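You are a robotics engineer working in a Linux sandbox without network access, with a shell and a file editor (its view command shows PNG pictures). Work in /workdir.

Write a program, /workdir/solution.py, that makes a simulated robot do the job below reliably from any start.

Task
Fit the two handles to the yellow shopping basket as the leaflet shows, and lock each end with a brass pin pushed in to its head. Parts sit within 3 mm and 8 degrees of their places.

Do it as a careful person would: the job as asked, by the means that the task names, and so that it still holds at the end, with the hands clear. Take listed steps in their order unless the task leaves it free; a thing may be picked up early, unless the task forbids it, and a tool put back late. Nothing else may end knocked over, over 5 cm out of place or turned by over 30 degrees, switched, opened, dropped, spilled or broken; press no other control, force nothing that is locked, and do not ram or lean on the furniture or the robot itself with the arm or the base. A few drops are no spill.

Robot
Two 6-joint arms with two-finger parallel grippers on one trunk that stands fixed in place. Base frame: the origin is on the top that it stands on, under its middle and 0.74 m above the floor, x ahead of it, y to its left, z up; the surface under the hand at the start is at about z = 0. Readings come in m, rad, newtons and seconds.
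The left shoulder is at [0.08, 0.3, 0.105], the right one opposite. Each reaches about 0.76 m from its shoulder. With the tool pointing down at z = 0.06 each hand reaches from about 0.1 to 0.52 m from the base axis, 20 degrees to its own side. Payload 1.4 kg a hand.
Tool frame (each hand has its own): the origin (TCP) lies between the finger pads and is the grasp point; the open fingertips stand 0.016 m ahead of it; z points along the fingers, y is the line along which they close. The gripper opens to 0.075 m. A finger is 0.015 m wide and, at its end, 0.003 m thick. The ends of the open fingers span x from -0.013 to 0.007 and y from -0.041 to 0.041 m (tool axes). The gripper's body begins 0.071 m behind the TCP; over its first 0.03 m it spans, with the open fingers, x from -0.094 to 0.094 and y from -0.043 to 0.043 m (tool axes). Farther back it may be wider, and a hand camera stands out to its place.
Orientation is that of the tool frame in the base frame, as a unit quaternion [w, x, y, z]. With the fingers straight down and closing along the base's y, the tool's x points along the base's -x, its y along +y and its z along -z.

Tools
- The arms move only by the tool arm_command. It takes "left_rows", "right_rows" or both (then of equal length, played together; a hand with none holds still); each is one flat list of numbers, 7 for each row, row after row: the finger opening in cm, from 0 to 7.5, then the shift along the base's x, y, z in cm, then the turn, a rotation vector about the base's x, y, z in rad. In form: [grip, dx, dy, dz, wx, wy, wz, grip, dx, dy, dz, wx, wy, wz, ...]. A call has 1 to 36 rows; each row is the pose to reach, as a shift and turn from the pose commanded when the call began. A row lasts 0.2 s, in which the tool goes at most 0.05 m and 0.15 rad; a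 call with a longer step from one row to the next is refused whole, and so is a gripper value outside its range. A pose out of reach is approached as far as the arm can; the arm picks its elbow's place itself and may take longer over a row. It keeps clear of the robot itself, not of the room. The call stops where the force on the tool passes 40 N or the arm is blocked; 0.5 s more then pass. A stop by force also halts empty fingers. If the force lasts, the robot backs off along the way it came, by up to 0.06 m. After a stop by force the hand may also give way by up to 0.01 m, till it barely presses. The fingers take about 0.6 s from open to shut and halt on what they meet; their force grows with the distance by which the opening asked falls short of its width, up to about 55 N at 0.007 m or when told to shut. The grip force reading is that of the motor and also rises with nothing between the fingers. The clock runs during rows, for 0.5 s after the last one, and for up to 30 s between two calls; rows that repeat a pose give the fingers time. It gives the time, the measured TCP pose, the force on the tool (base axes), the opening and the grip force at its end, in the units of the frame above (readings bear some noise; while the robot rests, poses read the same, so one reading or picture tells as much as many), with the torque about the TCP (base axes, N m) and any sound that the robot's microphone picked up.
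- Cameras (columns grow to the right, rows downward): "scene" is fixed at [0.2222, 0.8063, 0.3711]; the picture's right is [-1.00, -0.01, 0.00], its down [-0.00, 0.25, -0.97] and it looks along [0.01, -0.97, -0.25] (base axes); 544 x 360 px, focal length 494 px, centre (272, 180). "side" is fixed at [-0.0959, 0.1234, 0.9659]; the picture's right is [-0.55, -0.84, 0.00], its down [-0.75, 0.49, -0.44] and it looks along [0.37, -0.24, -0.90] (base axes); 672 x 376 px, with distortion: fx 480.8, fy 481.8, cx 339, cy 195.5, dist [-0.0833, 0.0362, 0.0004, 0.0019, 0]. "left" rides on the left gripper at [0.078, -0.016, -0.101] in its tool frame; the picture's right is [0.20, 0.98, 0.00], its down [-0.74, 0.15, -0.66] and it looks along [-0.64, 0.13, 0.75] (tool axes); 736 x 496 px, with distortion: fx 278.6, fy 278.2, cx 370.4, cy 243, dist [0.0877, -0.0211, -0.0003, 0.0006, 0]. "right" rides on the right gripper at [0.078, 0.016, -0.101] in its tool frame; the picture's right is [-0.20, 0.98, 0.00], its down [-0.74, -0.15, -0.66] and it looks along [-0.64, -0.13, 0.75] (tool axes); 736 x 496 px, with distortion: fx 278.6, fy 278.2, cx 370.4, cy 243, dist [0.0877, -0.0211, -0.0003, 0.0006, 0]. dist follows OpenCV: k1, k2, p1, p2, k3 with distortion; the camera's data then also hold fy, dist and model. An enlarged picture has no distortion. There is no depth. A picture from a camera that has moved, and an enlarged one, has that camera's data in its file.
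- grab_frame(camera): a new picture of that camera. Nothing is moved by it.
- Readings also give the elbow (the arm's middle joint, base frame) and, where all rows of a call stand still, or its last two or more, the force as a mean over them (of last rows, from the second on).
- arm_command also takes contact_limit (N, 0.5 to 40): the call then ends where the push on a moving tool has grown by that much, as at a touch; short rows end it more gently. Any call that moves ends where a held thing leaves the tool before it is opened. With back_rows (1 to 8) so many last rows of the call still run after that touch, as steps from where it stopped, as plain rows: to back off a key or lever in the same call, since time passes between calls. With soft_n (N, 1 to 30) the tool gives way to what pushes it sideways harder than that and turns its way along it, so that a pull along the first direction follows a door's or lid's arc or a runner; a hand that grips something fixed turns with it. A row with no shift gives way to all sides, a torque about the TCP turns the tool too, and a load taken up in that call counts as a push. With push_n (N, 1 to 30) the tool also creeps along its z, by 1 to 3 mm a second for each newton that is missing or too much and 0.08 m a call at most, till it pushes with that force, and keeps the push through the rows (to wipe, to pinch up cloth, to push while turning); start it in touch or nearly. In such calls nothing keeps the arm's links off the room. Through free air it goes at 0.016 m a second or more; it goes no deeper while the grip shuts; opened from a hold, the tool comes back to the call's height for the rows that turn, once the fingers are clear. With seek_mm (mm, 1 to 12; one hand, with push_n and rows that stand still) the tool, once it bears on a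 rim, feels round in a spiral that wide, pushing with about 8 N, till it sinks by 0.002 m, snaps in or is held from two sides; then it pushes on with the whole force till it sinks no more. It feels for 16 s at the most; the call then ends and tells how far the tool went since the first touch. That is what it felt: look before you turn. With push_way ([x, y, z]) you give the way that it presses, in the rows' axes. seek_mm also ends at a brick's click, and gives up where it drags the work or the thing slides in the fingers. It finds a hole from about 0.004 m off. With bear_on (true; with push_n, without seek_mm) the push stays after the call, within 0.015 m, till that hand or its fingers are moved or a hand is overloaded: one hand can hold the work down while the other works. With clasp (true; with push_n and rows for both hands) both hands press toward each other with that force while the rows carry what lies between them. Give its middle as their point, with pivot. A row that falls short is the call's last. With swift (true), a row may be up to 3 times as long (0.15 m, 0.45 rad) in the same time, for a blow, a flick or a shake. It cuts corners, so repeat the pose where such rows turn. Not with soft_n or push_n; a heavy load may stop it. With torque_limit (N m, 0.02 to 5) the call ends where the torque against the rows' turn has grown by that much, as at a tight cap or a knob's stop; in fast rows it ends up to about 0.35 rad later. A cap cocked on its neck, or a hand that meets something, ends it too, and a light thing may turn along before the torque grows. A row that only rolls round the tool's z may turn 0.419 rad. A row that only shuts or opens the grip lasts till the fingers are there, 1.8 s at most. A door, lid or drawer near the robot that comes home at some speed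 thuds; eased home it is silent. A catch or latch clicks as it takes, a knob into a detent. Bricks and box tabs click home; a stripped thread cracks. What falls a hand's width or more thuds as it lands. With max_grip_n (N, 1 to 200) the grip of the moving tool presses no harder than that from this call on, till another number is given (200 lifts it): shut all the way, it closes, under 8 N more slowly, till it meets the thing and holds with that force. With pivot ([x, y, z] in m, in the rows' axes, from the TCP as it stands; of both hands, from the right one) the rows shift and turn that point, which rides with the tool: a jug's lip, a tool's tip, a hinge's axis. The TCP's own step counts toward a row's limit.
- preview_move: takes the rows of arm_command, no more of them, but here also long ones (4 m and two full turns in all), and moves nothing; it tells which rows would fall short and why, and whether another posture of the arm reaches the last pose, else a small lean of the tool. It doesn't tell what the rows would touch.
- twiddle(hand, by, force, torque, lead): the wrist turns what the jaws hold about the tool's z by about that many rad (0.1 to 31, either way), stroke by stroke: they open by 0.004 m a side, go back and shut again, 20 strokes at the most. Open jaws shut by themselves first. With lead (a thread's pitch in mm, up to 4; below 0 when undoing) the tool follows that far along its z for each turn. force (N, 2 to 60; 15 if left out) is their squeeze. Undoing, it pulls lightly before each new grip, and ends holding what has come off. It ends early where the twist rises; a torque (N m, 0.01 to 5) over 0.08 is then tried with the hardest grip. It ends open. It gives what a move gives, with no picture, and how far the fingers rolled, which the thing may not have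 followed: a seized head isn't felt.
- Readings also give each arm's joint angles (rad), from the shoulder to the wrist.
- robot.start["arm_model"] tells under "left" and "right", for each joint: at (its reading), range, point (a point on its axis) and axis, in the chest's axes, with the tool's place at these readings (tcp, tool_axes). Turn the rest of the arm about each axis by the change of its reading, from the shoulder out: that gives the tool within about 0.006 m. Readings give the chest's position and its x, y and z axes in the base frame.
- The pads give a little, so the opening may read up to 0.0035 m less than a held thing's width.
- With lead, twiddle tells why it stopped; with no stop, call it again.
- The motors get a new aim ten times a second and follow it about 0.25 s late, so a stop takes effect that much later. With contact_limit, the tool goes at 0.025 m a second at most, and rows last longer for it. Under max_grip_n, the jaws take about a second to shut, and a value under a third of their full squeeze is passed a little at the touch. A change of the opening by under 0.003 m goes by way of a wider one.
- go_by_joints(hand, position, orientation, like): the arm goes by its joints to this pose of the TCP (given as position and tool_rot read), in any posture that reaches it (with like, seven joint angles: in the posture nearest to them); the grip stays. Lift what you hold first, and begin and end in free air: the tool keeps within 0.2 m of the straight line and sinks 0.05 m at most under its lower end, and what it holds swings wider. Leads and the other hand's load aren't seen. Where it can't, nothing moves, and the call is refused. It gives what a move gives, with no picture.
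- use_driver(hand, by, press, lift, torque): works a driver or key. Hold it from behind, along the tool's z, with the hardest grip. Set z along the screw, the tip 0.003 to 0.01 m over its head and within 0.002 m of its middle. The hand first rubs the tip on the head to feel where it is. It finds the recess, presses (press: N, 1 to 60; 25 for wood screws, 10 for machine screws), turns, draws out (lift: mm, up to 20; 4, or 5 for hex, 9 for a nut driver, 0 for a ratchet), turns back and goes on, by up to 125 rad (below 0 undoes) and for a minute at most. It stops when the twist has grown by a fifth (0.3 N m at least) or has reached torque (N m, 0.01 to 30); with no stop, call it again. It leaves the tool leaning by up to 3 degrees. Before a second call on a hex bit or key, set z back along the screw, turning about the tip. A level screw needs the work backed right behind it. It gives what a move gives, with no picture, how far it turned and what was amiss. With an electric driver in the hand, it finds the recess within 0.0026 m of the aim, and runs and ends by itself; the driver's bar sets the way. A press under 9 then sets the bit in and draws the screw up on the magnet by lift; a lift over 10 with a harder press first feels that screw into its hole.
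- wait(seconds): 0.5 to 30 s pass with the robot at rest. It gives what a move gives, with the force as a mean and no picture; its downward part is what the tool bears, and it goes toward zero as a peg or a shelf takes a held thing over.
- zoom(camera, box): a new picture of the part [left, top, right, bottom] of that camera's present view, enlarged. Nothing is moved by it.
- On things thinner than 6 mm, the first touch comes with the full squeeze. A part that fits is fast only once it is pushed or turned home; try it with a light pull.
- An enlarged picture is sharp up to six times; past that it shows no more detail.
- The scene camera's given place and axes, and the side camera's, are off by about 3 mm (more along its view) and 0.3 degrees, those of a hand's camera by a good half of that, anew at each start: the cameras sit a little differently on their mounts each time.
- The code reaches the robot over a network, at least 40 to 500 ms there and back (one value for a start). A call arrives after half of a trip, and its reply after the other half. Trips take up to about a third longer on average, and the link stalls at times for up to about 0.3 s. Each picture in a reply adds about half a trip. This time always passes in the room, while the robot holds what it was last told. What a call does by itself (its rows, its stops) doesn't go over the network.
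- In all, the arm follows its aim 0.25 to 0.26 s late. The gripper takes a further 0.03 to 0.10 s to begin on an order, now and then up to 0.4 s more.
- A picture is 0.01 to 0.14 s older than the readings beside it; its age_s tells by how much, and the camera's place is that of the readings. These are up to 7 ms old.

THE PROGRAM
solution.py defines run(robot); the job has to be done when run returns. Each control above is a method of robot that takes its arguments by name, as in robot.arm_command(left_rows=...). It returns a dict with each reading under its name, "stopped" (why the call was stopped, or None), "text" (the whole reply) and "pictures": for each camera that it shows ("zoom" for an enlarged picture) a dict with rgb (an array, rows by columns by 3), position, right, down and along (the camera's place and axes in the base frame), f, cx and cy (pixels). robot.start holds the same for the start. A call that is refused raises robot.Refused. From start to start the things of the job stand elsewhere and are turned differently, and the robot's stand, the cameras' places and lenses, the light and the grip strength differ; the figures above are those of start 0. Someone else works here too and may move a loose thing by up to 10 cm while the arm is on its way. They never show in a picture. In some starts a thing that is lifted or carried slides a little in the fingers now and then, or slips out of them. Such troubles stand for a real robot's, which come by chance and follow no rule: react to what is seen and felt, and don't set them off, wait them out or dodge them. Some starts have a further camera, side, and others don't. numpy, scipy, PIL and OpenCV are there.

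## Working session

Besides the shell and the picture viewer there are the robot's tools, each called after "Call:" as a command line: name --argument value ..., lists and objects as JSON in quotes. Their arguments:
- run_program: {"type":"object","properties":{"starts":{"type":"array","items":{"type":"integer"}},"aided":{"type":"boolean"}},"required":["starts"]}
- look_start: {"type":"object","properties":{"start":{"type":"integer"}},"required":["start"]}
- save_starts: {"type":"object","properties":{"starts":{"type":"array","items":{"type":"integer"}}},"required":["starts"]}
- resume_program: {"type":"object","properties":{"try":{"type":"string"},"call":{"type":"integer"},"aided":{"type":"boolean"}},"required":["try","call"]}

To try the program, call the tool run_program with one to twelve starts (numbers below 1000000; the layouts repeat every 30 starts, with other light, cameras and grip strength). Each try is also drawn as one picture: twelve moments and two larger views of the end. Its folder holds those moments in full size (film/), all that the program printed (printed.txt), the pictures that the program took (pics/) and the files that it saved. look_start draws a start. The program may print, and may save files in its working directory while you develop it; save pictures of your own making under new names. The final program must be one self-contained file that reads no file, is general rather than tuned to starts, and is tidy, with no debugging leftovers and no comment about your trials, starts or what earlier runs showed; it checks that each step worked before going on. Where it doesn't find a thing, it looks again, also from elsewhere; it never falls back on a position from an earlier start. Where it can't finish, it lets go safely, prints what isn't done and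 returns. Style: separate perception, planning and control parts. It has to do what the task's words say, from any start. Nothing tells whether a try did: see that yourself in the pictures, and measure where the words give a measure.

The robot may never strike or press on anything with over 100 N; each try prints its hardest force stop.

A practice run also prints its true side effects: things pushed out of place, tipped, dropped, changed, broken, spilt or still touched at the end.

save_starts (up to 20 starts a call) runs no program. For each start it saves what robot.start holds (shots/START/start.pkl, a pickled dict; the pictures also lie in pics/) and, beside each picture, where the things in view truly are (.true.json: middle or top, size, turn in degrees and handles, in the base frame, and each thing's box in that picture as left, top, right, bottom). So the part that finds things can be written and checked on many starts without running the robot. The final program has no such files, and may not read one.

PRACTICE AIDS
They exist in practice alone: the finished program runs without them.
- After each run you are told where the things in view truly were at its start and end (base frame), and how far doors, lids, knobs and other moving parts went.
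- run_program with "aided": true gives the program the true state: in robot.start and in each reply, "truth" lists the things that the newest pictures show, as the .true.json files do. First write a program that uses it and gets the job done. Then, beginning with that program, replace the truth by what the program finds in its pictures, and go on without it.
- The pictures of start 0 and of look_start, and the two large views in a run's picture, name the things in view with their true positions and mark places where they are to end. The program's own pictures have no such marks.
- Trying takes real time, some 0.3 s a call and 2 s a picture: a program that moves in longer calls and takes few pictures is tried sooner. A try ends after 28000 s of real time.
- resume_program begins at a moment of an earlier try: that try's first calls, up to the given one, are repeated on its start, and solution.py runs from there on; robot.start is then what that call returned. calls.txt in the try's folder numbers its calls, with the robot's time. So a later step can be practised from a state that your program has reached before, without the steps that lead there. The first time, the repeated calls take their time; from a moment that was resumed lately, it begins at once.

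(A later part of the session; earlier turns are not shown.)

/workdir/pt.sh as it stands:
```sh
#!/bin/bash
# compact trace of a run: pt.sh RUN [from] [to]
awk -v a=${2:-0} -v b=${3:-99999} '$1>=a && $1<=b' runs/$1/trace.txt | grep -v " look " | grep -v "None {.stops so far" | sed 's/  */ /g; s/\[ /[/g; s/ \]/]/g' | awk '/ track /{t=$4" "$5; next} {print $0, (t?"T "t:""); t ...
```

```bash
cd /workdir && cat src/36_table.py src/56_views.py src/58_scene.py
```

```text
# =============================================================================
# Perception: what stands on the table
# =============================================================================

CELL = 4 * MM
# How far beyond the work area a pin may have been moved or may have rolled.
FRINGE = 0.1
ON_TABLE = np.array([0.02, 0.02, 0.003, 0.01, 0.01, 0.2])
PIN_REACHES = MM * np.array([6, 4, 3, 2, 1, 0.6])
HANGING_Z, TIP_DOWN = HOLDER_SIZE[2] + HEAD_HALF, turn(np.pi / 2 * EY)


def table_grid(step, height=0.0):
    xs, ys = np.meshgrid(np.arange(-0.07, 0.66, step), np.arange(-0.76, 0.64, step), indexing="ij")
    return np.stack([xs, ys, np.full(xs.shape, height)], -1)


def in_work_area(points, margin=0.0):
    x, y = points[..., 0], np.abs(points[..., 1])
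    return np.maximum.reduce([0.02 - x, x - 0.56, y - 0.55, np.hypot(x - 0.06, y - 0.22) - 0.5]) < margin


def votes(pictures, points, colour):
    """For each point: how many pictures show it, and how many of them in that colour."""
    seen, agreeing = np.zeros((2, *points.shape[:-1]), np.float32)
    for picture in pictures:
        shown = picture.sees(points)
        seen += shown
        agreeing[shown] += colour(picture.colours(points[shown]))
    return seen, agreeing


def best_matches(evidence, pattern, reach, yaws, count):
    """The places, and their scores up to 1, where a map of the table agrees best with a pattern that may be turned."""
    steps = CELL * np.arange(-int(reach / CELL), int(reach / CELL) + 1)
    around = np.stack([*np.meshgrid(steps, steps, indexing="ij"), np.zeros((len(steps), len(steps)))], -1)
    scores = []
    for yaw in yaws:
        weights = pattern(*np.moveaxis(around @ turn(yaw * EZ), -1, 0)[:2]).astype(np.float32)
        weights /= np.where(weights > 0, 2 * (weights > 0).sum(), 2 * (weights < 0).sum())
        scores.append(cv2.filter2D(evidence.astype(np.float32), -1, weights, borderType=cv2.BORDER_CONSTANT))
    cells = table_grid(CELL)
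    best, choice = np.max(scores, 0) * in_work_area(cells), np.argmax(scores, 0)
    for _ in range(count):
        index = np.unravel_index(best.argmax(), best.shape)
        yield upright(*cells[index][:2], yaws[choice[index]]), best[index]
        best = best * (length(cells - cells[index]) > reach)


def holder_pattern(x, y):
    beyond = np.maximum(np.abs(x) - HOLDER_SIZE[0] / 2, np.abs(y) - HOLDER_SIZE[1] / 2)
    return 1.0 * ((beyond < 0) & (beyond > -0.02)) - ((beyond > 0) & (beyond < 0.02))


def leaflet_pattern(x, y):
    inside = (x > 0) & (np.abs(y) < LEAFLET_HALF)
    return 1.0 * (inside & (x < 0.024)) - (~inside & (np.abs(x) < 0.024) & (np.abs(y) < LEAFLET_HALF + 0.04))


def find_holders(pictures):
    seen, wood = votes(pictures, table_grid(CELL, HOLDER_SIZE[2]), wood_colour)
    evidence = (2 * wood - seen) / (seen + 0.3)
    return [fit_holder(pictures, frame).frame
            for frame, score in best_matches(evidence, holder_pattern, 0.11, np.radians(np.arange(-90, 90, 4)), 2) if score > 0.3]


def fit_holder(pictures, guess):
    fit = fit_outline(HOLDER, pictures, guess, ON_TABLE, MM * np.array([10, 6, 4, 2.5]))
    return replace(fit, frame=upright(*fit.frame[:2, 3], yaw_of(fit.frame)))


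def stored(holder):
    """The two places in a holder where its handle may stand."""
    return [holder @ pose((0, side * HOLDER_OFFSET, STORED_Z)) for side in (-1, 1)]


def find_handle(pictures, holder):
    """The handle that stands in the holder, or None."""
    angles = np.linspace(0, np.pi, 25)
    arch = np.c_[SOCKET_X * np.cos(angles), 0 * angles, ARCH_Z + SOCKET_X * np.sin(angles)]
    counts = [np.sum(votes(pictures, carry(place, arch), handle_colour), 1) for place in stored(holder)]
    shares = [agreeing / (seen + 10) for seen, agreeing in counts]
    return stored(holder)[int(np.argmax(shares))] if max(shares) > 0.2 else None


class Ground:
    """What the pictures tell of each cell of the table top: bare, taken by something, or neither."""

    def __init__(self, pictures, hiding):
        self.pictures, self.cells = pictures, table_grid(CELL, 6 * MM)
        seen, table = votes([picture.among(hiding) for picture in pictures], self.cells, table_colour)
        self.bare = (table > 0.5) & (table > 0.5 * seen)
        self.taken = (seen > 0) & ~self.bare

    def leaflet(self):
        evidence = (1.0 * self.taken - self.bare) * (np.abs(self.cells[..., 1]) < 0.42)
        return next(best_matches(evidence, leaflet_pattern, 0.26, np.radians(np.arange(-24, 25, 2)), 1))[0]

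    def right_end(self):
        """How far the table is seen to reach to the right."""
        rows = (self.cells[:, 0, 0] > 0.15) & (self.cells[:, 0, 0] < 0.5)
        return self.cells[0, np.argmax(self.bare[rows].mean(0) > 0.5), 1]

    def clutter(self, known):
        """Boxes around whatever stands on the table apart from the known boxes; close to those, only what reaches in."""
        taken = self.taken & (self.cells[..., 0] > 0.03) & (self.cells[..., 0] < 0.6)
        apart = np.zeros(taken.shape)
        apart[taken] = np.min([box.distance(self.cells[taken]) for box in known], 0)
        cores = cv2.morphologyEx((apart > 0.012).astype(np.uint8), cv2.MORPH_OPEN, np.ones((2, 2), np.uint8), borderValue=0)
        count, labels = cv2.connectedComponents(cores)
        cores = [(labels == label).astype(np.uint8) for label in range(1, count) if np.sum(labels == label) > 5]
        return [self._box_on(self.cells[cv2.dilate(core, np.ones((5, 5), np.uint8)) * apart > 5 * MM]) for core in cores]

    def _box_on(self, patch):
        """A box on the cells, so high that the table shows above most of them; a narrow thing is not tall."""
        levels = np.arange(0.024, 0.3, 0.004)
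        columns = patch[::len(patch) // 150 + 1, None] * (1, 1, 0) + levels[:, None] * EZ
        empty = votes(self.pictures, columns, table_colour)[1] > 0.5
        empty[:, -1] = True
        (x, y), size, degrees = cv2.minAreaRect(patch[:, :2].astype(np.float32))
        height = min(np.percentile(levels[empty.argmax(1)], 70), levels[0] + 3 * min(size))
        half = np.r_[np.add(size, 3 * CELL) / 2, height]
        return Box(upright(x, y, np.radians(degrees)), half, min(0.014, *half))


def brass_spots(picture, whole):
    """Places on the table that show a patch of brass colour of about a pin's size, with at least that share of its edge."""
    brass = ((deep_brass_colour(picture.rgb) > 0.5) & (picture.free > 0)).astype(np.uint8)
    _, _, stats, middles = cv2.connectedComponentsWithStats(cv2.morphologyEx(brass, cv2.MORPH_CLOSE, np.ones((5, 5))))
    places = picture.on_level(middles, HEAD_RADIUS)
    areas = stats[:, cv2.CC_STAT_AREA] * ((places - picture.eye) @ picture.camera[:3, 2] / picture.focal[0]) ** 2
    places = places[(areas > 25 * MM ** 2) & (areas < 700 * MM ** 2) & in_work_area(places, FRINGE)]
    ring = np.array([(np.cos(angle), np.sin(angle), 0) for angle in np.arange(0, 6.28, 0.2)])
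    return [place for place in places if picture.sees(place + 0.014 * ring).mean() >= whole
            and table_colour(picture.colours(place + 0.024 * ring)).mean() > 0.3 * whole]


def brass_patch(picture, place):
    """The pixels of the brass patch that an enlarged picture shows nearest to the place."""
    brass = ((deep_brass_colour(cv2.GaussianBlur(picture.rgb, (0, 0), 1.5)) > 0.5) & (picture.free > 0)).astype(np.uint8)
    scale = picture.focal[0] / length(place - picture.eye)
    _, labels, stats, middles = cv2.connectedComponentsWithStats(cv2.dilate(brass, np.ones((int(3 * MM * scale) | 1,) * 2)))
    misses = np.where(stats[:, cv2.CC_STAT_AREA] > (8 * MM * scale) ** 2, length(middles - picture.pixels(place)), np.inf)
    misses[0] = 0.025 * scale
    return np.argwhere((labels == misses.argmin()) & (brass > 0))[:, ::-1]


def fit_lying_pin(picture, patch, expected=()):
    """The best fit of a lying pin to the patch. One with an expected yaw is preferred."""
    points = picture.on_level(patch, HEAD_RADIUS)
    middle = points.mean(0)
    along = np.linalg.svd(points - middle, full_matrices=False)[2][0]
    yaws = np.arctan2(along[1], along[0]) + np.array([0, np.pi, 0.5, -0.5, np.pi + 0.5, np.pi - 0.5])
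    spread = np.array([0.01, 0.01, 0.002, 0.001, 0.01, 0.5])
    fits = [fit_outline(PIN, [picture], upright(*middle[:2], yaw, HEAD_RADIUS) @ pose(-3 * MM * EX), spread, PIN_REACHES)
            for yaw in (*yaws, *expected)]
    return max(fits, key=lambda fit: fit.edges * (1 + 0.15 * any(abs(wrap(yaw_of(fit.frame) - yaw)) < 0.2 for yaw in expected)))


def fit_hanging_pin(picture, patch):
    """The fit to the patch of a pin that hangs by its head on a holder's edge."""
    guess = pose(picture.on_level(patch, HANGING_Z).mean(0), TIP_DOWN)
    return fit_outline(HEAD, [picture], guess, np.array([0.002, 0.01, 0.01, 0.001, 0.05, 0.05]), PIN_REACHES)


def fit_any_pin(picture, patch):
    fit = fit_lying_pin(picture, patch)
    return fit if fit.likeness > 0.85 else max(fit, fit_hanging_pin(picture, patch), key=lambda fit: fit.likeness)


def is_pin(fit):
    return fit.likeness > 0.55 and fit.edges >= (25 if hangs(fit.frame) else 45)


def hangs(pin):
    return pin[2, 0] < -0.7


def squared(pin):
    """The pin, exactly level or upright."""
    return pose(pin[:3, 3], TIP_DOWN if hangs(pin) else turn(yaw_of(pin) * EZ))


def at_rest(pin):
    """The pin, exactly level or upright and at its proper height."""
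    return shifted(squared(pin), ((HANGING_Z if hangs(pin) else HEAD_RADIUS) - pin[2, 3]) * EZ)


# =============================================================================
# Planning: where to look from
# =============================================================================

def survey_postures(side, mount, rng, margin):
    """Postures from which the hand's camera looks down at the work area, or up to the margin beyond it."""
    inmost = -2.2 if margin else -1.7
    joints = rng.uniform((inmost, -1.0, 0.9, 0.0, -0.9, -1.9), (0.7, 0.5, 2.4, 1.42, 0.9, 1.9), (30000, 6)) * (side, 1, 1, 1, 1, 1)
    tools = tool_frame(side, joints)
    cameras = tools @ mount
    ahead = cameras[:, :3, :3] @ unit(np.array([0, -0.35, 1]))
    aim = cameras[:, :3, 3] + ahead * (cameras[:, 2, 3:] - 0.05) / np.maximum(-ahead[:, 2:], 1e-3)
    joints = joints[in_work_area(aim, margin) & (tools[:, 2, 3] > 0.15) & (cameras[:, 2, 3] > 0.17)][:2500]
    return joints[Space(side, [], [], OPEN).room(joints) > 0.025]


def aimed_postures(side, mount, eyes, target, rng):
    """Postures with the camera at one of the eyes and the target somewhere in its picture, above the fingers."""
    along = unit(target - eyes)
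    right = unit(np.cross(along, rng.normal(size=eyes.shape)))
    aside = Rotation.from_rotvec(rng.uniform((-0.5, -0.5, 0), (-0.1, 0.5, 0), eyes.shape)).as_matrix()
    cameras = np.tile(np.eye(4), (len(eyes), 1, 1))
    cameras[:, :3, :3], cameras[:, :3, 3] = np.stack([right, np.cross(along, right), along], -1) @ aside, eyes
    joints = joints_for(side, cameras @ inverse(mount))
    return joints[joint_room(joints) > 0.12]


class Viewpoints:
    """Postures of one arm, from which to choose a place for its camera."""

    def __init__(self, side, mount, lens, joints):
        self.joints, self.cameras, self.lens = joints, tool_frame(side, joints) @ mount, lens
        self.eyes = self.cameras[:, :3, 3]

    def sees(self, points, hiding):
        """For each posture and point: whether it shows in the picture, clear of the fingers and the boxes."""
        parts = []
        for cameras in np.array_split(self.cameras, len(self.cameras) * len(points) // 200000 + 1):
            eyes = cameras[:, None, :3, 3]
            seen = self.lens.shows(self.lens.project((points - eyes) @ cameras[:, :3, :3]))
            rows, columns = np.nonzero(seen)
            for box in hiding:
                seen[rows, columns] &= ~box.hides(eyes[rows, 0], points[columns])
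            parts.append(seen)
        return np.concatenate(parts)

    def sees_basket(self, basket, hiding):
        """For each posture, the share of the basket that shows."""
        return self.sees(carry(basket_hull(basket).frame, 0.7 * CUBE * basket_hull(basket).half), hiding).mean(1)

    def apart_from(self, boxes, points):
        """For each posture, the share of the points that have none of the boxes before or behind them."""
        eyes = self.eyes[:, None]
        far = eyes + unit(points - eyes)
        return 1 - np.any([box.hides(eyes, far) for box in boxes] + [np.zeros(far.shape[:2])], 0).mean(1)

    def travel(self, joints):
        return length((self.joints - joints) * JOINT_LEVERS)

    def ranked(self, scores, space, start, margin=0.022):
        """Indices of the free postures that score above zero, best first; near ones are preferred."""
        order = np.argsort(-scores / (1 + 0.5 * self.travel(start)))[:400]
        order = order[scores[order] > 0]
        return order[space.room(self.joints[order], margin) >= margin]


def around(rng, frame, low, high, count=6000):
    return carry(frame, rng.uniform(low, high, (count, 3)))


def handle_eyes(handle, rng):
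    """Places that face a handle's flat side from somewhat above."""
    yaw, rise, distance = rng.uniform((-0.85, 0.1, 0.16), (0.85, 0.95, 0.34), (8000, 3)).T
    yaw += np.pi * rng.integers(2, size=len(yaw))
    offsets = distance[:, None] * np.c_[np.sin(yaw) * np.cos(rise), np.cos(yaw) * np.cos(rise), np.sin(rise)]
    return carry(handle, offsets + ARCH_Z * EZ)


def bare_behind(eyes, points, scene, boxes):
    """For each eye (N, 1, 3), the share of its points behind which only the table top shows."""
    sight = unit(points - eyes)
    ground = eyes + sight * eyes[..., 2:] / np.maximum(-sight[..., 2:], 0.05)
    on_table = (ground[..., 0] > 0) & (ground[..., 0] < 0.6) & (ground[..., 1] < 0.5)
    hidden = [box.hides(eyes, ground) for box in [*scene.obstacles(), basket_hull(scene.basket), *ROBOT_BOXES, *boxes]]
    return (on_table & ~np.any(hidden, 0)).mean(1)


# =============================================================================
# Planning: the scene
# =============================================================================

def seat(basket, side):
    """Where a handle stands in the sockets on one side of the basket."""
    return basket @ pose((0, side * SLOT_Y, SEATED_Z))


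def hole(basket, side, end):
    """The frame of a pin that is home in a socket."""
    return basket @ upright(end * SOCKET_X, side * (SOCKET_FACE + HEAD_HALF), -side * np.pi / 2, HOLE_Z)


def standing_out(home, pin):
    return (home - pin)[:3, 3] @ home[:3, 0]


LEG_ENDS = np.array([-SOCKET_X * EX, SOCKET_X * EX])
SOCKETS = list(itertools.product((-1, 1), (-1, 1)))
# Before the first look: the most room that the things on the table may take.
UNSEEN = [box_between(np.eye(4), (0.07, -0.5, 0), (0.6, 0.5, 0.125)), wall_box(-0.47),
          box_between(pose((0.39, 0, 0), turn(LEAFLET_LEAN * EY)), (0, -0.8, 0), (0.2, 0.8, LEAFLET_SLOPE))]


def besides(things, one):
    return [thing for thing in things if thing is not one]


@dataclass
class Scene:
    """Where things are. Handles and pins are the loose ones; fitted and pinned name the sides and sockets that hold one."""
    basket: np.ndarray = None
    handles: list = field(default_factory=list)
    pins: list = field(default_factory=list)
    holders: list = field(default_factory=list)
    others: list = field(default_factory=lambda: copy.deepcopy(UNSEEN))
    fitted: list = field(default_factory=list)
    pinned: list = field(default_factory=list)
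    pictures: list = field(default_factory=list)

    def drift(self, motion):
        """Follows a change in what is known of the arms, which shifts all that they have seen."""
        for frame in (*self.handles, *self.pins, *self.holders, *(box.frame for box in self.others),
                      *(picture.camera for picture in self.pictures)):
            frame[:] = motion @ frame

    def without(self, thing):
        return replace(self, basket=None if thing is self.basket else self.basket,
                       handles=besides(self.handles, thing), pins=besides(self.pins, thing))

    def lacks_pins(self):
        return len(self.pins) + len(self.pinned) < len(SOCKETS)

    def on_basket(self):
        boxes = [box for side in self.fitted for box in handle_boxes(seat(self.basket, side))]
        return boxes + [box for socket in self.pinned for box in pin_boxes(hole(self.basket, *socket))]

    def on_basket_except(self, points):
        """What is on the basket, but for the one handle or pin that those points belong to."""
        groups = [handle_boxes(seat(self.basket, side)) for side in self.fitted]
        groups += [pin_boxes(hole(self.basket, *socket)) for socket in self.pinned]
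        return [box for group in groups for box in group if np.min([part.distance(points) for part in group], 0).mean() > 4 * MM]

    def basket_parts(self):
        return [] if self.basket is None else basket_boxes(self.basket) + self.on_basket()

    def obstacles(self):
        boxes = [*self.others, *map(holder_box, self.holders), *self.basket_parts()]
        boxes += [box for handle in self.handles for box in handle_boxes(handle)]
        return boxes + [box for pin in self.pins for box in pin_boxes(pin)]

    def hides(self, eyes, pin):
        """For each eye, whether the basket or a holder hides a part of the pin."""
        boxes = [basket_hull(self.basket), *map(holder_box, self.holders)]
        points = carry(pin, PIN_BALLS[:1 if hangs(pin) else None, :3])
        return np.any([box.hides(eyes[..., None, :], points) for box in boxes], (0, -1))

    def distance(self, points):
        """How far the points are from the nearest thing."""
        return np.min([box.distance(points) for box in [*self.obstacles(), *ROBOT_BOXES, basket_hull(self.basket)]], 0)


def take_stock(scene):
    """Fills in the holders, the handles and everything else from the scene's pictures."""
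    scene.holders = find_holders(scene.pictures)
    scene.pins = [pin for pin in scene.pins
                  if not hangs(pin) or any(holder_box(holder).distance(pin[:3, 3]) < 0.016 for holder in scene.holders)]
    handles = [find_handle(scene.pictures, holder) for holder in scene.holders]
    scene.handles = [handle for handle in handles if handle is not None]
    standing = [*map(holder_box, scene.holders), *(box for handle in scene.handles for box in handle_boxes(handle))]
    ground = Ground(scene.pictures, standing)
    leaflet, wall = ground.leaflet(), wall_box(ground.right_end())
    known = [basket_hull(scene.basket), *standing, wall, *(box for pin in scene.pins for box in pin_boxes(pin)),
             *(rounded(box, 0.018) for box in ROBOT_BOXES),
             box_between(leaflet, (0, -LEAFLET_HALF - 0.02, 0), (0.3, LEAFLET_HALF + 0.02, 0.02))]
    scene.others = [wall, *leaflet_boxes(leaflet), *ground.clutter(known)]
    scene.pictures = []
```

```bash
cd /workdir && ls runs/041_start338 && ls runs/041_start338/film | tail -3 && cat v.py | head -30; python v.py 041_start338:701,702,546,547 2 0.9
```

```text
calls.txt
dump.pkl
film
film.png
pics
printed.txt
scenes.pkl
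solution.py
trace.txt
09_968s.png
10_1194s.png
11_1363s.png
"""v.py RUN:N ... shows the pictures taken at those calls"""
from dev import *
ims=[]; C={}
for a in sys.argv[1:]:
    if ':' not in a: continue
    r,ns=a.split(':'); L=C.setdefault(r,loadrun('runs/'+r))
    for n in ns.split(','):
        e=[e for e in L if e['n']<=int(n) and e.get('file')][-1]; im=bgr(entrypic(e)); cv2.putText(im,f"{r} {e['n']}",(5,20),0,.7,(0,0,255),2); ims.append(im)
k=[a for a in sys.argv[1:] if ':' not in a]
tile(ims,int(k[0]) if k else 3,k=float(k[1]) if len(k)>1 else .66)
```

View /workdir/tmp/a.png

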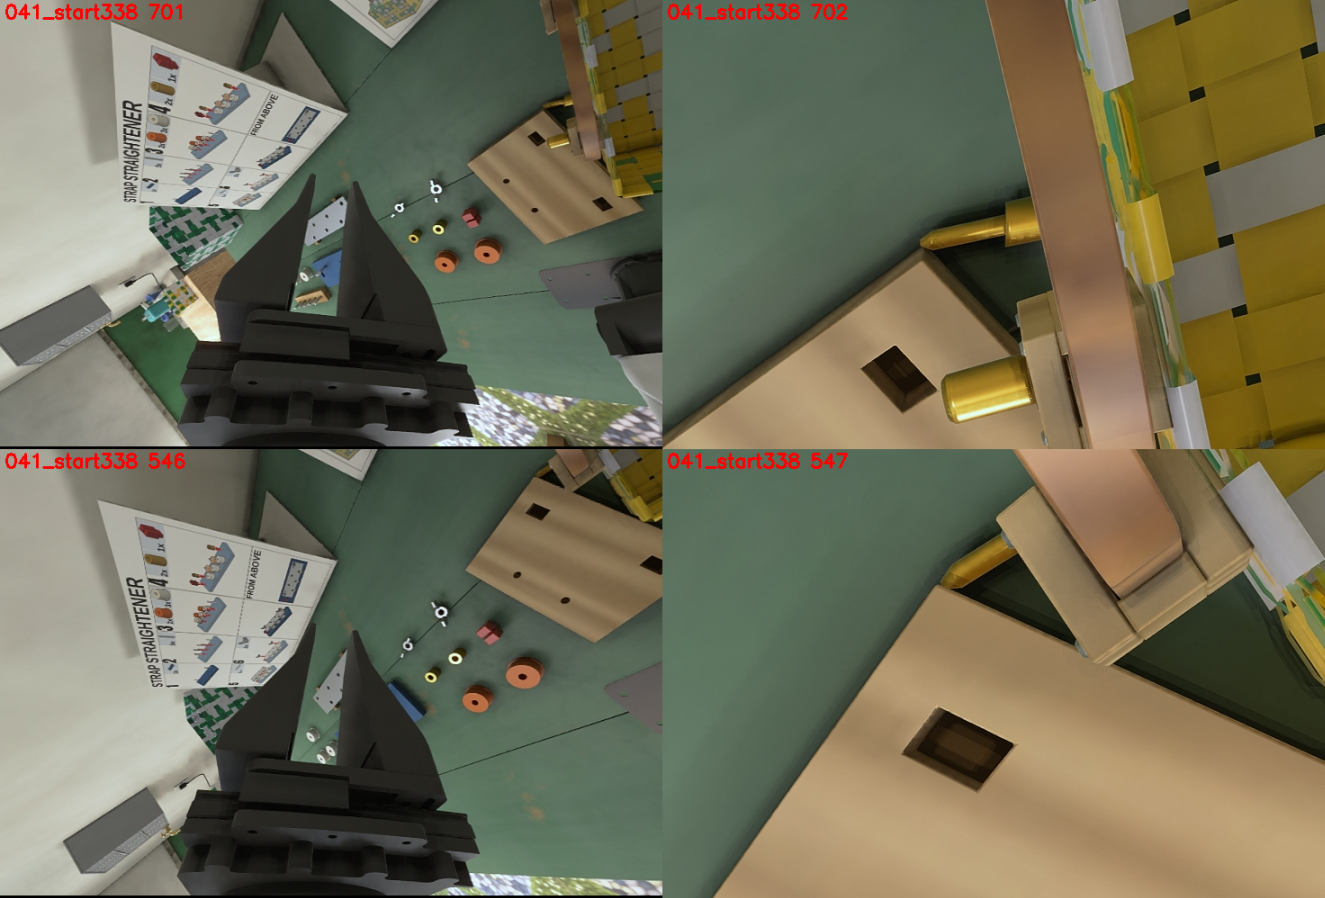

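```bash
cd /workdir && cat src/62_plans.py
```

```text
# =============================================================================
# Planning: which hand takes what, how, and where to
# =============================================================================

HANDLE_LIFT, HANDLE_HOVER = 0.03, SOCKET_TOP - SEATED_Z + 5 * MM
# How far a pin is out of its home: well before the hole, and with its tip at the mouth.
PIN_STANDOFF, PIN_HOVER = 0.04, PIN_TIP - HEAD_HALF + 3 * MM
# The same once it is past the mouth, stays in the hole by itself, has entered the handle's leg, and is home.
PAST_MOUTH, SAFE_IN_HOLE, IN_LEG, HOME_WITHIN = 13.5 * MM, 11 * MM, 8 * MM, 1.5 * MM
SEATED_WITHIN = 2 * MM
LEANS = np.radians([0, 10, -10, 20, -20, 24, -24, 28, -28, 32, -32, 36, -36])
CAMERA_PLACE = np.array([0.078, 0, -0.101])


@dataclass
class Plan:
    """A hand takes a thing with a grip and brings it to the goal."""
    score: float
    side: float = 0.0
    thing: np.ndarray = None
    grip: Grip = None
    goal: np.ndarray = None
    room: float = -1.0

    def __bool__(self):
        return bool(self.score > 0)


NO_PLAN = Plan(-1.0)


def best_of(plans):
    return max(plans, key=lambda plan: plan.score, default=NO_PLAN)


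@dataclass
class Planner:
    """Chooses hands, grips and places for a scene, for arms with these joint offsets. The idle arm rests.

    So that a failed choice is not simply repeated, it shuns the tool poses at which a hand has failed more often than
    its patience allows, and daring lets it stray from the best choice by that much room.
    """
    scene: Scene
    offsets: dict
    rng: np.random.Generator
    failed: list = field(default_factory=list)
    daring: float = 0.0
    enough: float = 7 * MM
    worst_grip: float = 8 * MM
    patience: float = 0

    def given(self, **changes):
        return replace(self, scene=replace(self.scene, **changes))

    def without(self, thing):
        return replace(self, scene=self.scene.without(thing))

    def lenient(self, enough=3 * MM, patience=np.inf):
        return replace(self, enough=enough, worst_grip=np.inf, patience=patience)

    def ever_bolder(self, cramped):
        """This planner, then ones that make do with less room or repeat what has failed; if cramped, with hardly any room."""
        levels = [(7, 0), (5.5, 0), (5.5, 1)] + [(3, 0), (0.5, 0), (3, np.inf)] * cramped
        return [self, *(self.lenient(enough * MM, patience) for enough, patience in levels if self.failed or not patience)]

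    def scored(self, room, penalty=0.0):
        """Above zero where the room is enough. The last few millimetres count most."""
        score = 0.05 + room - 2 * np.maximum(0, 8 * MM - room) - penalty + self.daring * self.rng.random(np.shape(room))
        return np.where(room >= self.enough, score, -1.0)

    def untried(self, side, tools):
        """Plenty of room for each tool pose, but none for one like those at which that hand has failed."""
        failures = np.zeros(len(tools))
        for failed in (tool for hand, tool in self.failed if hand == side):
            failures += (length((tools - failed)[:, :3, 3]) < 0.012) & (length(rotvec(tools @ inverse(failed))) < 0.25)
        return np.where(failures > self.patience, -1, PLENTY)

    def space(self, side, gap, load=np.zeros((0, 4))):
        return Space(side, self.scene.obstacles(), arm_boxes(-side, rest_joints(-side), OPEN), gap, load, self.offsets[side])

    # ---- pins on the table

    def pick_rooms(self, side, pin, grips):
        """The room for each grip; none where the hand's camera would not see the pin on the way down.

        However little room is enough, a finger must not land on a holder.
        """
        holders = [rounded(holder_box(holder), max(0.0, 4.5 * MM - self.enough)) for holder in self.scene.holders]
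        beside = self.given(holders=[], others=self.scene.others + holders).without(pin)
        ways = pin @ np.array([grip.way_down for grip in grips])
        eyes = ways[:, 1:, :3, :3] @ (CAMERA_PLACE - 0.016 * side * EY) + ways[:, 1:, :3, 3]
        hidden = self.scene.hides(eyes, pin).all(1)
        rooms = np.where(hidden | (np.array([grip.penalty for grip in grips]) > self.worst_grip), -1, self.untried(side, ways[:, 0]))
        for gap in {gap for grip in grips for gap in (grip.opening, grip.width)}:
            rows = [index for index, grip in enumerate(grips) if gap in (grip.opening, grip.width)]
            rooms[rows] = beside.space(side, gap).least_room(ways[rows], rooms[rows])
        return rooms

    def can_pick(self, pin):
        choices = [TOP_GRIPS] if hangs(pin) else [PLAIN_GRIPS, PIN_GRIPS]
        return any((self.pick_rooms(side, pin, grips) >= self.enough).any() for grips in choices for side in SIDES.values())

    def spots(self, side, grips, count=700):
        """Places where a pin may be laid for that hand to take with one of the grips, and the room there."""
        places = self.rng.uniform((0.06, -0.45, HEAD_RADIUS), (0.46, 0.3, HEAD_RADIUS), (8 * count, 3))
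        places = places[(self.scene.distance(places) > 0.04) & in_work_area(places)][:count]
        spots = np.array([upright(x, y, self.rng.uniform(-np.pi, np.pi), z) for x, y, z in places])
        space = self.space(side, 0.034)
        rooms = np.max([space.least_room(raised(spots @ grip.shut, 0, ABOVE_PIN)) for grip in grips], 0)
        roomy = rooms > self.enough + 3 * MM
        return spots[roomy], rooms[roomy] - 3 * MM

    def lay(self, side, pin, grip, pick_room, spots, rooms):
        """The best of the spots for a pin that is taken with that grip."""
        rooms = self.space(side, grip.opening).least_room(raised(spots @ grip.laid, 0, ABOVE_PIN), rooms)
        penalties = grip.penalty + 0.01 * length(spots[:, :3, 3] - pin[:3, 3]) + 0.2 * np.maximum(0, 0.016 - rooms)
        scores = self.scored(np.minimum(rooms, pick_room), penalties)
        return Plan(scores.max(), side, pin, grip, spots[scores.argmax()]) if len(spots) else NO_PLAN

    def shift_pin(self, pin, spots, rooms):
        """The best way to bring a pin to one of the spots."""
        plans, grips = [], TOP_GRIPS if hangs(pin) else PIN_GRIPS
        for side in SIDES.values():
            picks = self.pick_rooms(side, pin, grips)
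            scores = self.scored(picks, np.array([grip.penalty for grip in grips]))
            for index in np.argsort(-scores)[:24]:
                if scores[index] > max(0, best_of(plans).score + MM):
                    plans.append(self.without(pin).lay(side, pin, grips[index], picks[index], spots, rooms))
        return best_of(plans)

    # ---- pins into their holes

    def insertion(self, side, socket, grip):
        """Brings a pin that is held, or pushed, with that grip into the socket; the goal is leaned about its axis."""
        own_lean = np.arctan(grip.shut[2, 1] / grip.shut[1, 1])
        homes = hole(self.scene.basket, *socket) @ np.array([pose(rotation=turn(lean * EX)) for lean in LEANS - own_lean])
        ways = drawn_back(homes, 2 * MM, PIN_HOVER, PIN_STANDOFF, axis=EX) @ grip.shut
        space = self.without(self.scene.basket).space(side, grip.width + MM)
        space.obstacles += [replace(box, slack=min(5 * MM, self.enough - 2.5 * MM)) for box in self.scene.basket_parts()]
        rooms = space.least_room(ways, self.untried(side, homes @ grip.shut))
        scores = self.scored(rooms, 6 * MM * np.abs(LEANS))
        return Plan(scores.max(), side, None, grip, homes[scores.argmax()], rooms[scores.argmax()])

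    def ways_in(self, socket):
        """Each hand and family of grips that can serve the socket, as (plan, grips), best first."""
        ways = [(self.insertion(side, socket, grips[0]), grips) for side in SIDES.values() for grips in LOCKING_GRIPS]
        return sorted((way for way in ways if way[0]), key=lambda way: -way[0].score)

    def push(self, socket, near=0):
        """Presses a pin home with shut fingers, by choice with the hand on the near side."""
        plans = [self.insertion(side, socket, grip) for side in SIDES.values() for grip in PUSHERS]
        return best_of([replace(plan, score=plan.score + 6 * MM * (plan.side == near) - plan.grip.penalty) for plan in plans if plan])

    def regrip(self, socket):
        """Takes hold of the pin that stands out of the socket."""
        return next((way for way, _ in self.ways_in(socket)), NO_PLAN)

    def lock(self, socket):
        """Takes a pin as it lies and puts it into the socket."""
        plans = []
        for (way, grips), pin in itertools.product(self.ways_in(socket), itertools.filterfalse(hangs, self.scene.pins)):
            picks = self.pick_rooms(way.side, pin, grips)
            scores = self.scored(np.minimum(picks, way.room), np.array([grip.penalty for grip in grips]) - 0.2 * (picks + way.room))
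            plans += [Plan(score, way.side, pin, grip, way.goal, min(pick, way.room)) for score, grip, pick in zip(scores, grips, picks)]
        ranked = sorted(filter(None, plans), key=lambda plan: -plan.score)
        return next((plan for plan in ranked if self.insertion(plan.side, socket, plan.grip)), NO_PLAN)

    def stage(self, socket):
        """Lays a pin so that it can be taken to the socket, or else where the socket's hand can take it at all."""
        ways = self.ways_in(socket)[:3]
        choices = [(way.side, grips[:1], count) for count in (700, 2500) for way, grips in ways]
        for side, grips, count in choices + [(way.side, PLAIN_GRIPS[:2], 400) for way, _ in ways[:1]]:
            for pin in sorted(self.scene.pins, key=lambda pin: -side * pin[1, 3]):
                plan = self.shift_pin(pin, *self.without(pin).spots(side, grips, count))
                if plan:
                    return plan
        return NO_PLAN

    # ---- handles

    def seating(self, side, grips, goal, rooms):
        """For each grip, the room for bringing a handle to that seat and leaving it there."""
        tools, clear = (goal @ np.array(poses) for poses in zip(*((grip.shut, grip.clear) for grip in grips)))
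        ways = np.concatenate([raised(tools, HANDLE_HOVER + 8 * MM, 0), clear[:, None]], 1)
        return self.space(side, grips[0].opening).least_room(ways, rooms)

    def seats(self, face):
        """A handle fits either way round."""
        return [seat(self.scene.basket, face) @ upright(0, 0, yaw) for yaw in (0, np.pi)]

    def fit_handle(self, handle, face):
        """Takes the handle to that side of the basket."""
        plans, rest = [], self.without(handle)
        tools, clear = (handle @ np.array(poses) for poses in zip(*((grip.shut, grip.clear) for grip in HANDLE_GRIPS)))
        penalties = np.array([grip.penalty for grip in HANDLE_GRIPS])
        for side, goal in itertools.product(SIDES.values(), self.seats(face)):
            ways = np.concatenate([raised(tools, 0, HANDLE_LIFT), clear[:, None]], 1)
            rooms = rest.space(side, HANDLE_GRIPS[0].opening).least_room(ways, rest.seating(side, HANDLE_GRIPS, goal, self.untried(side, tools)))
            crossing = 0.05 * max(0, side * (self.scene.basket[1, 3] - goal[1, 3])) + 0.02 * length(goal[:3, 3] - handle[:3, 3])
            scores = self.scored(rooms, penalties + crossing)
            plans.append(Plan(scores.max(), side, handle, HANDLE_GRIPS[scores.argmax()], goal, rooms[scores.argmax()]))
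        return best_of(plans)

    def next_handle(self, strict=False):
        """The handle to fit now, with an eye to the one after it. If strict, that one has to be possible too."""
        plans = []
        for handle, face in itertools.product(self.scene.handles, sorted({-1, 1} - set(self.scene.fitted))):
            plan = self.fit_handle(handle, face)
            if plan and len(self.scene.handles) > 1 and not self.scene.fitted:
                after = self.without(handle).given(fitted=[face]).next_handle()
                plan = replace(plan, score=plan.score + after.score if after or strict else 0.1 * plan.score)
            plans.append(plan)
        return best_of(plans)

    # ---- the basket

    def carry_basket(self, goal):
        """Takes the basket by its rim and slides it to the goal."""
        basket, plans = self.scene.basket, []
        tools, way = np.array([grip.shut for grip in BASKET_GRIPS]), between(basket, goal, 8)
        for side in SIDES.values():
            rooms = self.without(basket).space(side, 0.004).least_room(way[None, ::2] @ tools[:, None], self.untried(side, basket @ tools))
            for place in (basket, goal):
                rooms = self.given(basket=place).space(side, 0.03).least_room(drawn_back(place @ tools, 0, BASKET_GRIPS[0].stroke), rooms)
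            scores = self.scored(rooms, np.array([grip.penalty for grip in BASKET_GRIPS]))
            plans.append(Plan(scores.max(), side, basket, BASKET_GRIPS[scores.argmax()], goal))
        return best_of(plans)

    def basket_places(self):
        """Places to which the basket can slide, nearest first."""
        basket, balls = self.scene.basket, basket_balls(self.scene)
        steps = np.arange(-0.105, 0.11, 0.015)
        moves = np.array(list(itertools.product(steps, steps, np.radians([0, -6, 6, -12, 12, -20, 20, -28, 28, -45, 45, -65, 65]))))
        moves = moves[np.argsort(length(moves * (1, 1, 0.1)))][1:]
        space = self.without(basket).space(1, 0)
        least = min(self.enough, space.load_room(placed(basket[None], balls)) - MM)
        for x, y, yaw in moves:
            goal = shifted(basket @ upright(0, 0, yaw), (x, y, 0))
            if all(space.load_room(placed(way, balls)) > least for way in (goal[None], between(basket, goal, 8))):
                yield goal

    def move_basket(self, needs, limit=150):
        """The least move of the basket after which each need, a test of a planner, is met."""
        needs = list(needs)
        for place in itertools.islice(self.basket_places(), limit):
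            there = self.given(basket=place)
            unmet = next((need for need in needs if not need(there)), None)
            if unmet is not None:
                needs.sort(key=lambda need: need is not unmet)
            elif plan := self.carry_basket(place):
                return plan
        return NO_PLAN

    def with_handles(self):
        return self.given(handles=[], fitted=[-1, 1])

    def serves(self, socket):
        """Whether a pin can be put into the socket and pressed home, with room to spare."""
        fussy = replace(self.with_handles(), enough=self.enough + 3 * MM)
        return fussy.push(socket) and (socket in self.scene.pinned or fussy.ways_in(socket))

    def make_room(self, socket=None):
        """Moves the basket so that all the rest can be done, or at least the socket or else the next handle."""
        def served(socket):
            return lambda planner: planner.serves(socket)

        def free(pin):
            return lambda planner: planner.with_handles().can_pick(pin)

        pins = [free(pin) for pin in self.scene.pins if free(pin)(self.given(basket=pose(EX)))]
        sockets = [served(other) for other in SOCKETS if other == socket or other not in self.scene.pinned]
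        if socket is None:
            choices = [[lambda planner: planner.next_handle(True), *sockets, *pins], [lambda planner: planner.next_handle()]]
        elif socket in self.scene.pinned:
            choices = [sockets + pins, [served(socket)]]
        else:
            choices = [sockets + pins, [served(socket), lambda planner: any(need(planner) for need in pins)], pins]
        return next(filter(None, (self.move_basket(needs) for needs in choices if not all(need(self) for need in needs))), NO_PLAN)


def face_of(basket, frame):
    return int(np.sign(carry(inverse(basket), frame[:3, 3])[1]))


def socket_of(basket, frame):
    return face_of(basket, frame), int(np.sign(carry(inverse(basket), frame[:3, 3])[0]))
```

```bash
cd /workdir && for r in 324 318 333 328; do echo == $r; grep -aE "STEP|TROUBLE|REPLAN|RETRY" runs/041_start$r/trace.txt | cut -c1-170; done
```

```text
== 324
128 225s STEP seat_handle -1.0 room 0.022 [ -4.2   0.  113.7   0.  160.    0. ] penalty 0.0016 0.007
178 313s STEP seat_handle -1.0 room 0.022 [-21.2   0.  110.4   0.  155.    0. ] penalty 0.0012 0.007
233 372s STEP insert_pin -1.0 room 0.0166 [ -3.8   0.   10.6 180.   -0.    0. ] penalty 0.0 0.007
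290 456s TROUBLE the basket is not in sight
356 546s STEP slide_basket -1.0 room -1.0 [105.    5.6  95.9 116.4 116.4 -20.5] penalty 0.0008 0.007
374 577s STEP  -1.0 room 0.0095 [-21.7   0.    5.3   0.  135.    0. ] penalty 0.0 0.007
377 586s TROUBLE something is in the right hand's way
444 681s STEP slide_basket -1.0 room -1.0 [-105.     5.6   95.9  116.4  116.4  -20.5] penalty 0.0008 0.007
455 699s STEP  -1.0 room 0.0125 [-20.7   0.    7.    0.  142.    0. ] penalty 0.0 0.007
493 737s STEP insert_pin 1.0 room 0.0188 [ -7.1   2.4  13.9 169.1   1.6  17.8] penalty 0.0058 0.007
546 802s STEP insert_pin 1.0 room 0.0147 [ -3.8   0.   10.6 180.   -0.    0. ] penalty 0.003 0.007
598 858s STEP  1.0 room 0.0135 [-12.4   0.   13.5 180.   -0.    0. ] penalty 0.0 0.007
619 882s STEP insert_pin -1.0 room 0.0104 [ -3.8   2.3  13.2 170.   -0.    0. ] penalty 0.0052 0.007
642 918s TROUBLE something is in the right hand's way
697 1011s TROUBLE a hand is still loaded
769 1116s STEP shift_pin -1.0 room -1.0 [ -5.8   0.   11.5   0.  165.    0. ] penalty 0.0025 0.007
802 1160s STEP insert_pin 1.0 room 0.0146 [  -3.8   -2.3   12.8 -170.     0.     0. ] penalty 0.0021 0.007
857 1230s STEP  1.0 room 0.0124 [-15.1   0.   12.3 179.3  -0.   15.7] penalty 0.0 0.007
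== 318
62 117s STEP seat_handle 1.0 room 0.022 [-36.4   0.  100.7   0.  140.    0. ] penalty 0.0016 0.007
111 161s STEP seat_handle -1.0 room 0.022 [-21.4   0.  110.    0.  150.    0. ] penalty 0.0016 0.007
161 204s STEP insert_pin -1.0 room 0.0113 [  -0.1   -0.    11.4 -178.9    0.    20.4] penalty 0.0007 0.007
221 267s STEP  -1.0 room 0.012 [  -8.7    0.    14.3 -178.9    0.    20.4] penalty 0.0 0.007
245 290s STEP insert_pin 1.0 room 0.0098 [ -7.1   2.4  13.5 169.1   1.6  17.8] penalty 0.0028 0.007
294 347s STEP shift_pin 1.0 room -1.0 [ -8.3   2.4  13.7  -3.5 149.5 -13.1] penalty 0.0054 0.007
324 386s STEP insert_pin -1.0 room 0.0188 [ -7.1   0.   11.3 179.   -0.   18.8] penalty 0.0037 0.007
371 445s TROUBLE no way to go on was found
423 532s STEP shift_pin 1.0 room -1.0 [   8.3   -3.    11.2 -122.1 -122.1  -10.7] penalty 0.0072 0.007
449 562s STEP insert_pin -1.0 room 0.0133 [ -8.7   0.   11.    0.  147.    0. ] penalty 0.0017 0.007
516 634s STEP  -1.0 room 0.0135 [-21.7   0.    5.3   0.  135.    0. ] penalty 0.0 0.007
== 333
102 229s STEP seat_handle 1.0 room 0.022 [-36.4   0.  100.7   0.  140.    0. ] penalty 0.0016 0.007
148 288s STEP seat_handle -1.0 room 0.022 [-36.4   0.  100.7   0.  140.    0. ] penalty 0.0016 0.007
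203 354s STEP insert_pin 1.0 room 0.0132 [ -8.7   0.   11.    0.  147.    0. ] penalty 0.0017 0.007
209 364s REPLAN a pin lies elsewhere
210 367s STEP insert_pin 1.0 room 0.0131 [ -8.7   0.   11.    0.  147.    0. ] penalty 0.0017 0.007
261 431s STEP shift_pin -1.0 room -1.0 [  -7.9   -2.4   13.8 -168.6    1.9  -22.2] penalty 0.0046 0.007
292 483s STEP insert_pin 1.0 room 0.0188 [ -7.1   0.   11.3 179.   -0.   18.8] penalty 0.0006 0.007
345 569s STEP shift_pin -1.0 room -1.0 [ -3.3  -2.3  13.1   0.  179.3  15.7] penalty 0.0038 0.007
378 619s STEP insert_pin 1.0 room 0.0187 [ -3.8   0.   10.6 180.   -0.    0. ] penalty 0.0 0.007
397 655s TROUBLE the pin cannot reach its hole as it is held
458 771s STEP insert_pin 1.0 room 0.0187 [ -3.8   0.   10.6 180.   -0.    0. ] penalty 0.003 0.007
555 889s STEP  1.0 room 0.0135 [-12.4   0.   13.5 180.   -0.    0. ] penalty 0.0 0.007
578 920s STEP shift_pin -1.0 room -1.0 [   4.3   -2.4   13.7 -164.5   -3.9   44.1] penalty 0.0054 0.007
616 978s STEP insert_pin -1.0 room 0.0132 [ -8.7  -2.3  13.2   3.8 146.5  12.8] penalty 0.0039 0.007
684 1074s STEP  -1.0 room 0.0135 [-21.7   0.    5.3   0.  135.    0. ] penalty 0.0 0.007
== 328
114 222s STEP seat_handle -1.0 room 0.02 [ 27.3   0.  102.3   0.  160.    0. ] penalty 0.0064 0.007
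129 257s RETRY the basket is not in sight
178 345s STEP seat_handle -1.0 room 0.022 [-36.4   0.  100.7   0.  140.    0. ] penalty 0.0016 0.007
229 400s STEP insert_pin -1.0 room 0.0165 [ -3.8   0.   10.6 180.   -0.    0. ] penalty 0.0 0.007
276 459s STEP  -1.0 room 0.0135 [-12.4   0.   13.5 180.   -0.    0. ] penalty 0.0 0.007
296 488s STEP insert_pin -1.0 room 0.0098 [ -3.8   0.   10.6 180.   -0.    0. ] penalty 0.0 0.007
299 494s REPLAN a pin lies elsewhere
299 494s STEP insert_pin 1.0 room 0.0104 [  -0.1   -0.    11.4 -178.9    0.    20.4] penalty 0.0037 0.007
352 561s STEP insert_pin -1.0 room 0.007 [ -3.8   0.   10.6 180.   -0.    0. ] penalty 0.0 0.007
404 616s STEP  -1.0 room 0.0135 [-12.4   0.   13.5 180.   -0.    0. ] penalty 0.0 0.007
431 644s STEP insert_pin -1.0 room 0.0142 [ -3.8   0.   10.6 180.   -0.    0. ] penalty 0.0 0.007
435 652s TROUBLE a pin is no longer where it was
478 723s STEP shift_pin -1.0 room -1.0 [ -8.3  -2.4  13.4   3.5 149.5  13.1] penalty 0.0037 0.007
509 762s STEP insert_pin 1.0 room 0.0162 [ -3.8   0.   10.6 180.   -0.    0. ] penalty 0.0 0.007
513 773s TROUBLE a pin is no longer where it was
561 842s STEP shift_pin 1.0 room -1.0 [  -7.9   -2.4   13.6 -168.6    1.9  -22.2] penalty 0.0029 0.007
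593 876s STEP insert_pin 1.0 room 0.0166 [ -3.8   0.   10.6 180.   -0.    0. ] penalty 0.003 0.007
```

```bash
cd /workdir && W=190 ./pt.sh 041_start324 233 292 | cut -c1-190; echo ....; W=190 ./pt.sh 041_start324 356 380 | cut -c1-190; echo ....; W=190 ./pt.sh 041_start324 619 700 | cut -c1-190 | grep -v "no basket\|spot 0.[0-4]"; cat runs/041_start324/printed.txt
```

```text
233 handle 1.00 89 [0.6 -1.2 -0.6 -0.4 -0.4 -0.] 
233 seated -0.0002 [((-1, 80, 133), 0), ((0, -81, 133), 0)] 
233 STEP insert_pin -1.0 room 0.0166 [-3.8 0. 10.6 180. -0. 0.] penalty 0.0 0.007 
237 pin 1.00 102 [296.1 -456.8 4.2 0.1 0. -179.7] 
241 pin 1.00 102 [295. -456.5 5. -0.1 0. -179.8] 
247 down rise -0.9 lag 5.1 [-0.7 -0.2 0.] [1.6 -0.3 6.9] 
248 gap 0.0095 of 0.0108 
253 held 1.00 54 [0.8 0. 0.3 0. 0.9 0.1] 
256 no basket 0.00 0 
258 ODD right 0.87 47 chi 45.7 [168.7 -64.3 5.2 1.8 -0.2 93.3] 
260 ODD right 0.87 48 chi 43.2 [168.7 -64.4 5.2 1.8 -0.2 93.3] 
260 line up [-3.9 -7.8 -2.5] [((57, -109, 83), 92)] 
264 ODD right 0.86 43 chi 50.3 [173.2 -65.8 2.3 0.5 -0. 94.8] 
266 line up [-1.3 -1.1 -1.] [((52, -105, 87), 91)] 
270 line up [-1.2 -0.7 -1.3] [((51, -105, 87), 90)] 
274 line up [-0.7 -0.7 0.4] [((50, -105, 88), 91)] 
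277 advance 15.1 [-22. 1.3 -0.9 0.3 -0.6 -1.9] gave 7.0 [-0.9 -0.3 0.] [((50, -104, 88), 93)] 
280 advance 17.5 [-10.7 1. -0.1 0.3 -0.2 0.4] gave -7.0 [-1.5 -0.7 2.] [((52, -99, 88), 93)] 
283 advance 6.2 [321.9 -83.9 30.2 0.5 31.4 86.2] gave -321.8 [-0.7 0. -0.6] [((50, -96, 89), 93)] 
289 no basket 0.00 0 
290 no basket 0.00 0 
290 TROUBLE the basket is not in sight 
....
356 head 0.91 62 [-7.7 -0.3 -1.5 -0.1 -3.9 2.5] eye [-0.0229 -0.0502 0.142] [((49, -95, 88), 98)] 
356 STEP slide_basket -1.0 room -1.0 [105. 5.6 95.9 116.4 116.4 -20.5] penalty 0.0008 0.007 
359 ODD right 0.96 270 chi 54.5 [255.1 -75.2 1.5 0.8 -1.2 121.5] 
361 ODD right 0.97 268 chi 52.8 [255.1 -75.1 1.6 0.9 -1.1 121.5] 
366 gap 0.0034 of 0.0035 
370 slid [-5.1 6.8 0. 0. 0. -0.3] 
374 head 1.00 68 [-7.2 -0.3 -2.7 -0.1 -11. 1.4] eye [-0.0464 0.0168 0.1599] [((50, -95, 88), 98)] 
374 STEP -1.0 room 0.0095 [-21.7 0. 5.3 0. 135. 0.] penalty 0.0 0.007 
377 TROUBLE something is in the right hand's way 
....
619 head 1.00 68 [-0.6 0.5 -0.3 0.1 -3.7 -1.7] eye [-0.0196 -0.0408 0.1676] [((-50, -89, 89), 93), ((-49, 88, 89), 93), ((49, -89, 89), 93)] 
619 STEP insert_pin -1.0 room 0.0104 [-3.8 2.3 13.2 170. -0. 0.] penalty 0.0052 0.007 
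623 pin 0.99 101 [378.7 -237.6 5.5 0.1 -0.1 127.2] 
628 pin 1.00 102 [377.7 -238.5 5.7 0.1 -0.1 127.1] 
635 down rise -1.3 lag 4.3 [0.8 0.1 0.1] [-0.9 -0.6 3.1] 
636 gap 0.0093 of 0.0108 
640 held 1.00 55 [2.8 0.2 0.7 -0. 0.6 -0.9] 
642 TROUBLE something is in the right hand's way 
651 spot 0.55 27 [267. 310.6 31.2 -0.5 89. -0.5] 
675 spot 0.53 30 [481.5 -131.4 30.6 -1.2 93.1 -1.2] 
697 TROUBLE a hand is still loaded 
Trouble: the basket is not in sight. 290
Trouble: something is in the right hand's way. 377
Trouble: something is in the right hand's way. 642
While clearing the right hand: something is in the right hand's way.
Trouble: a hand is still loaded. 697
Both handles are fitted and locked.
real 2066 s cpu 140 calls 887 sim 1276.9
```

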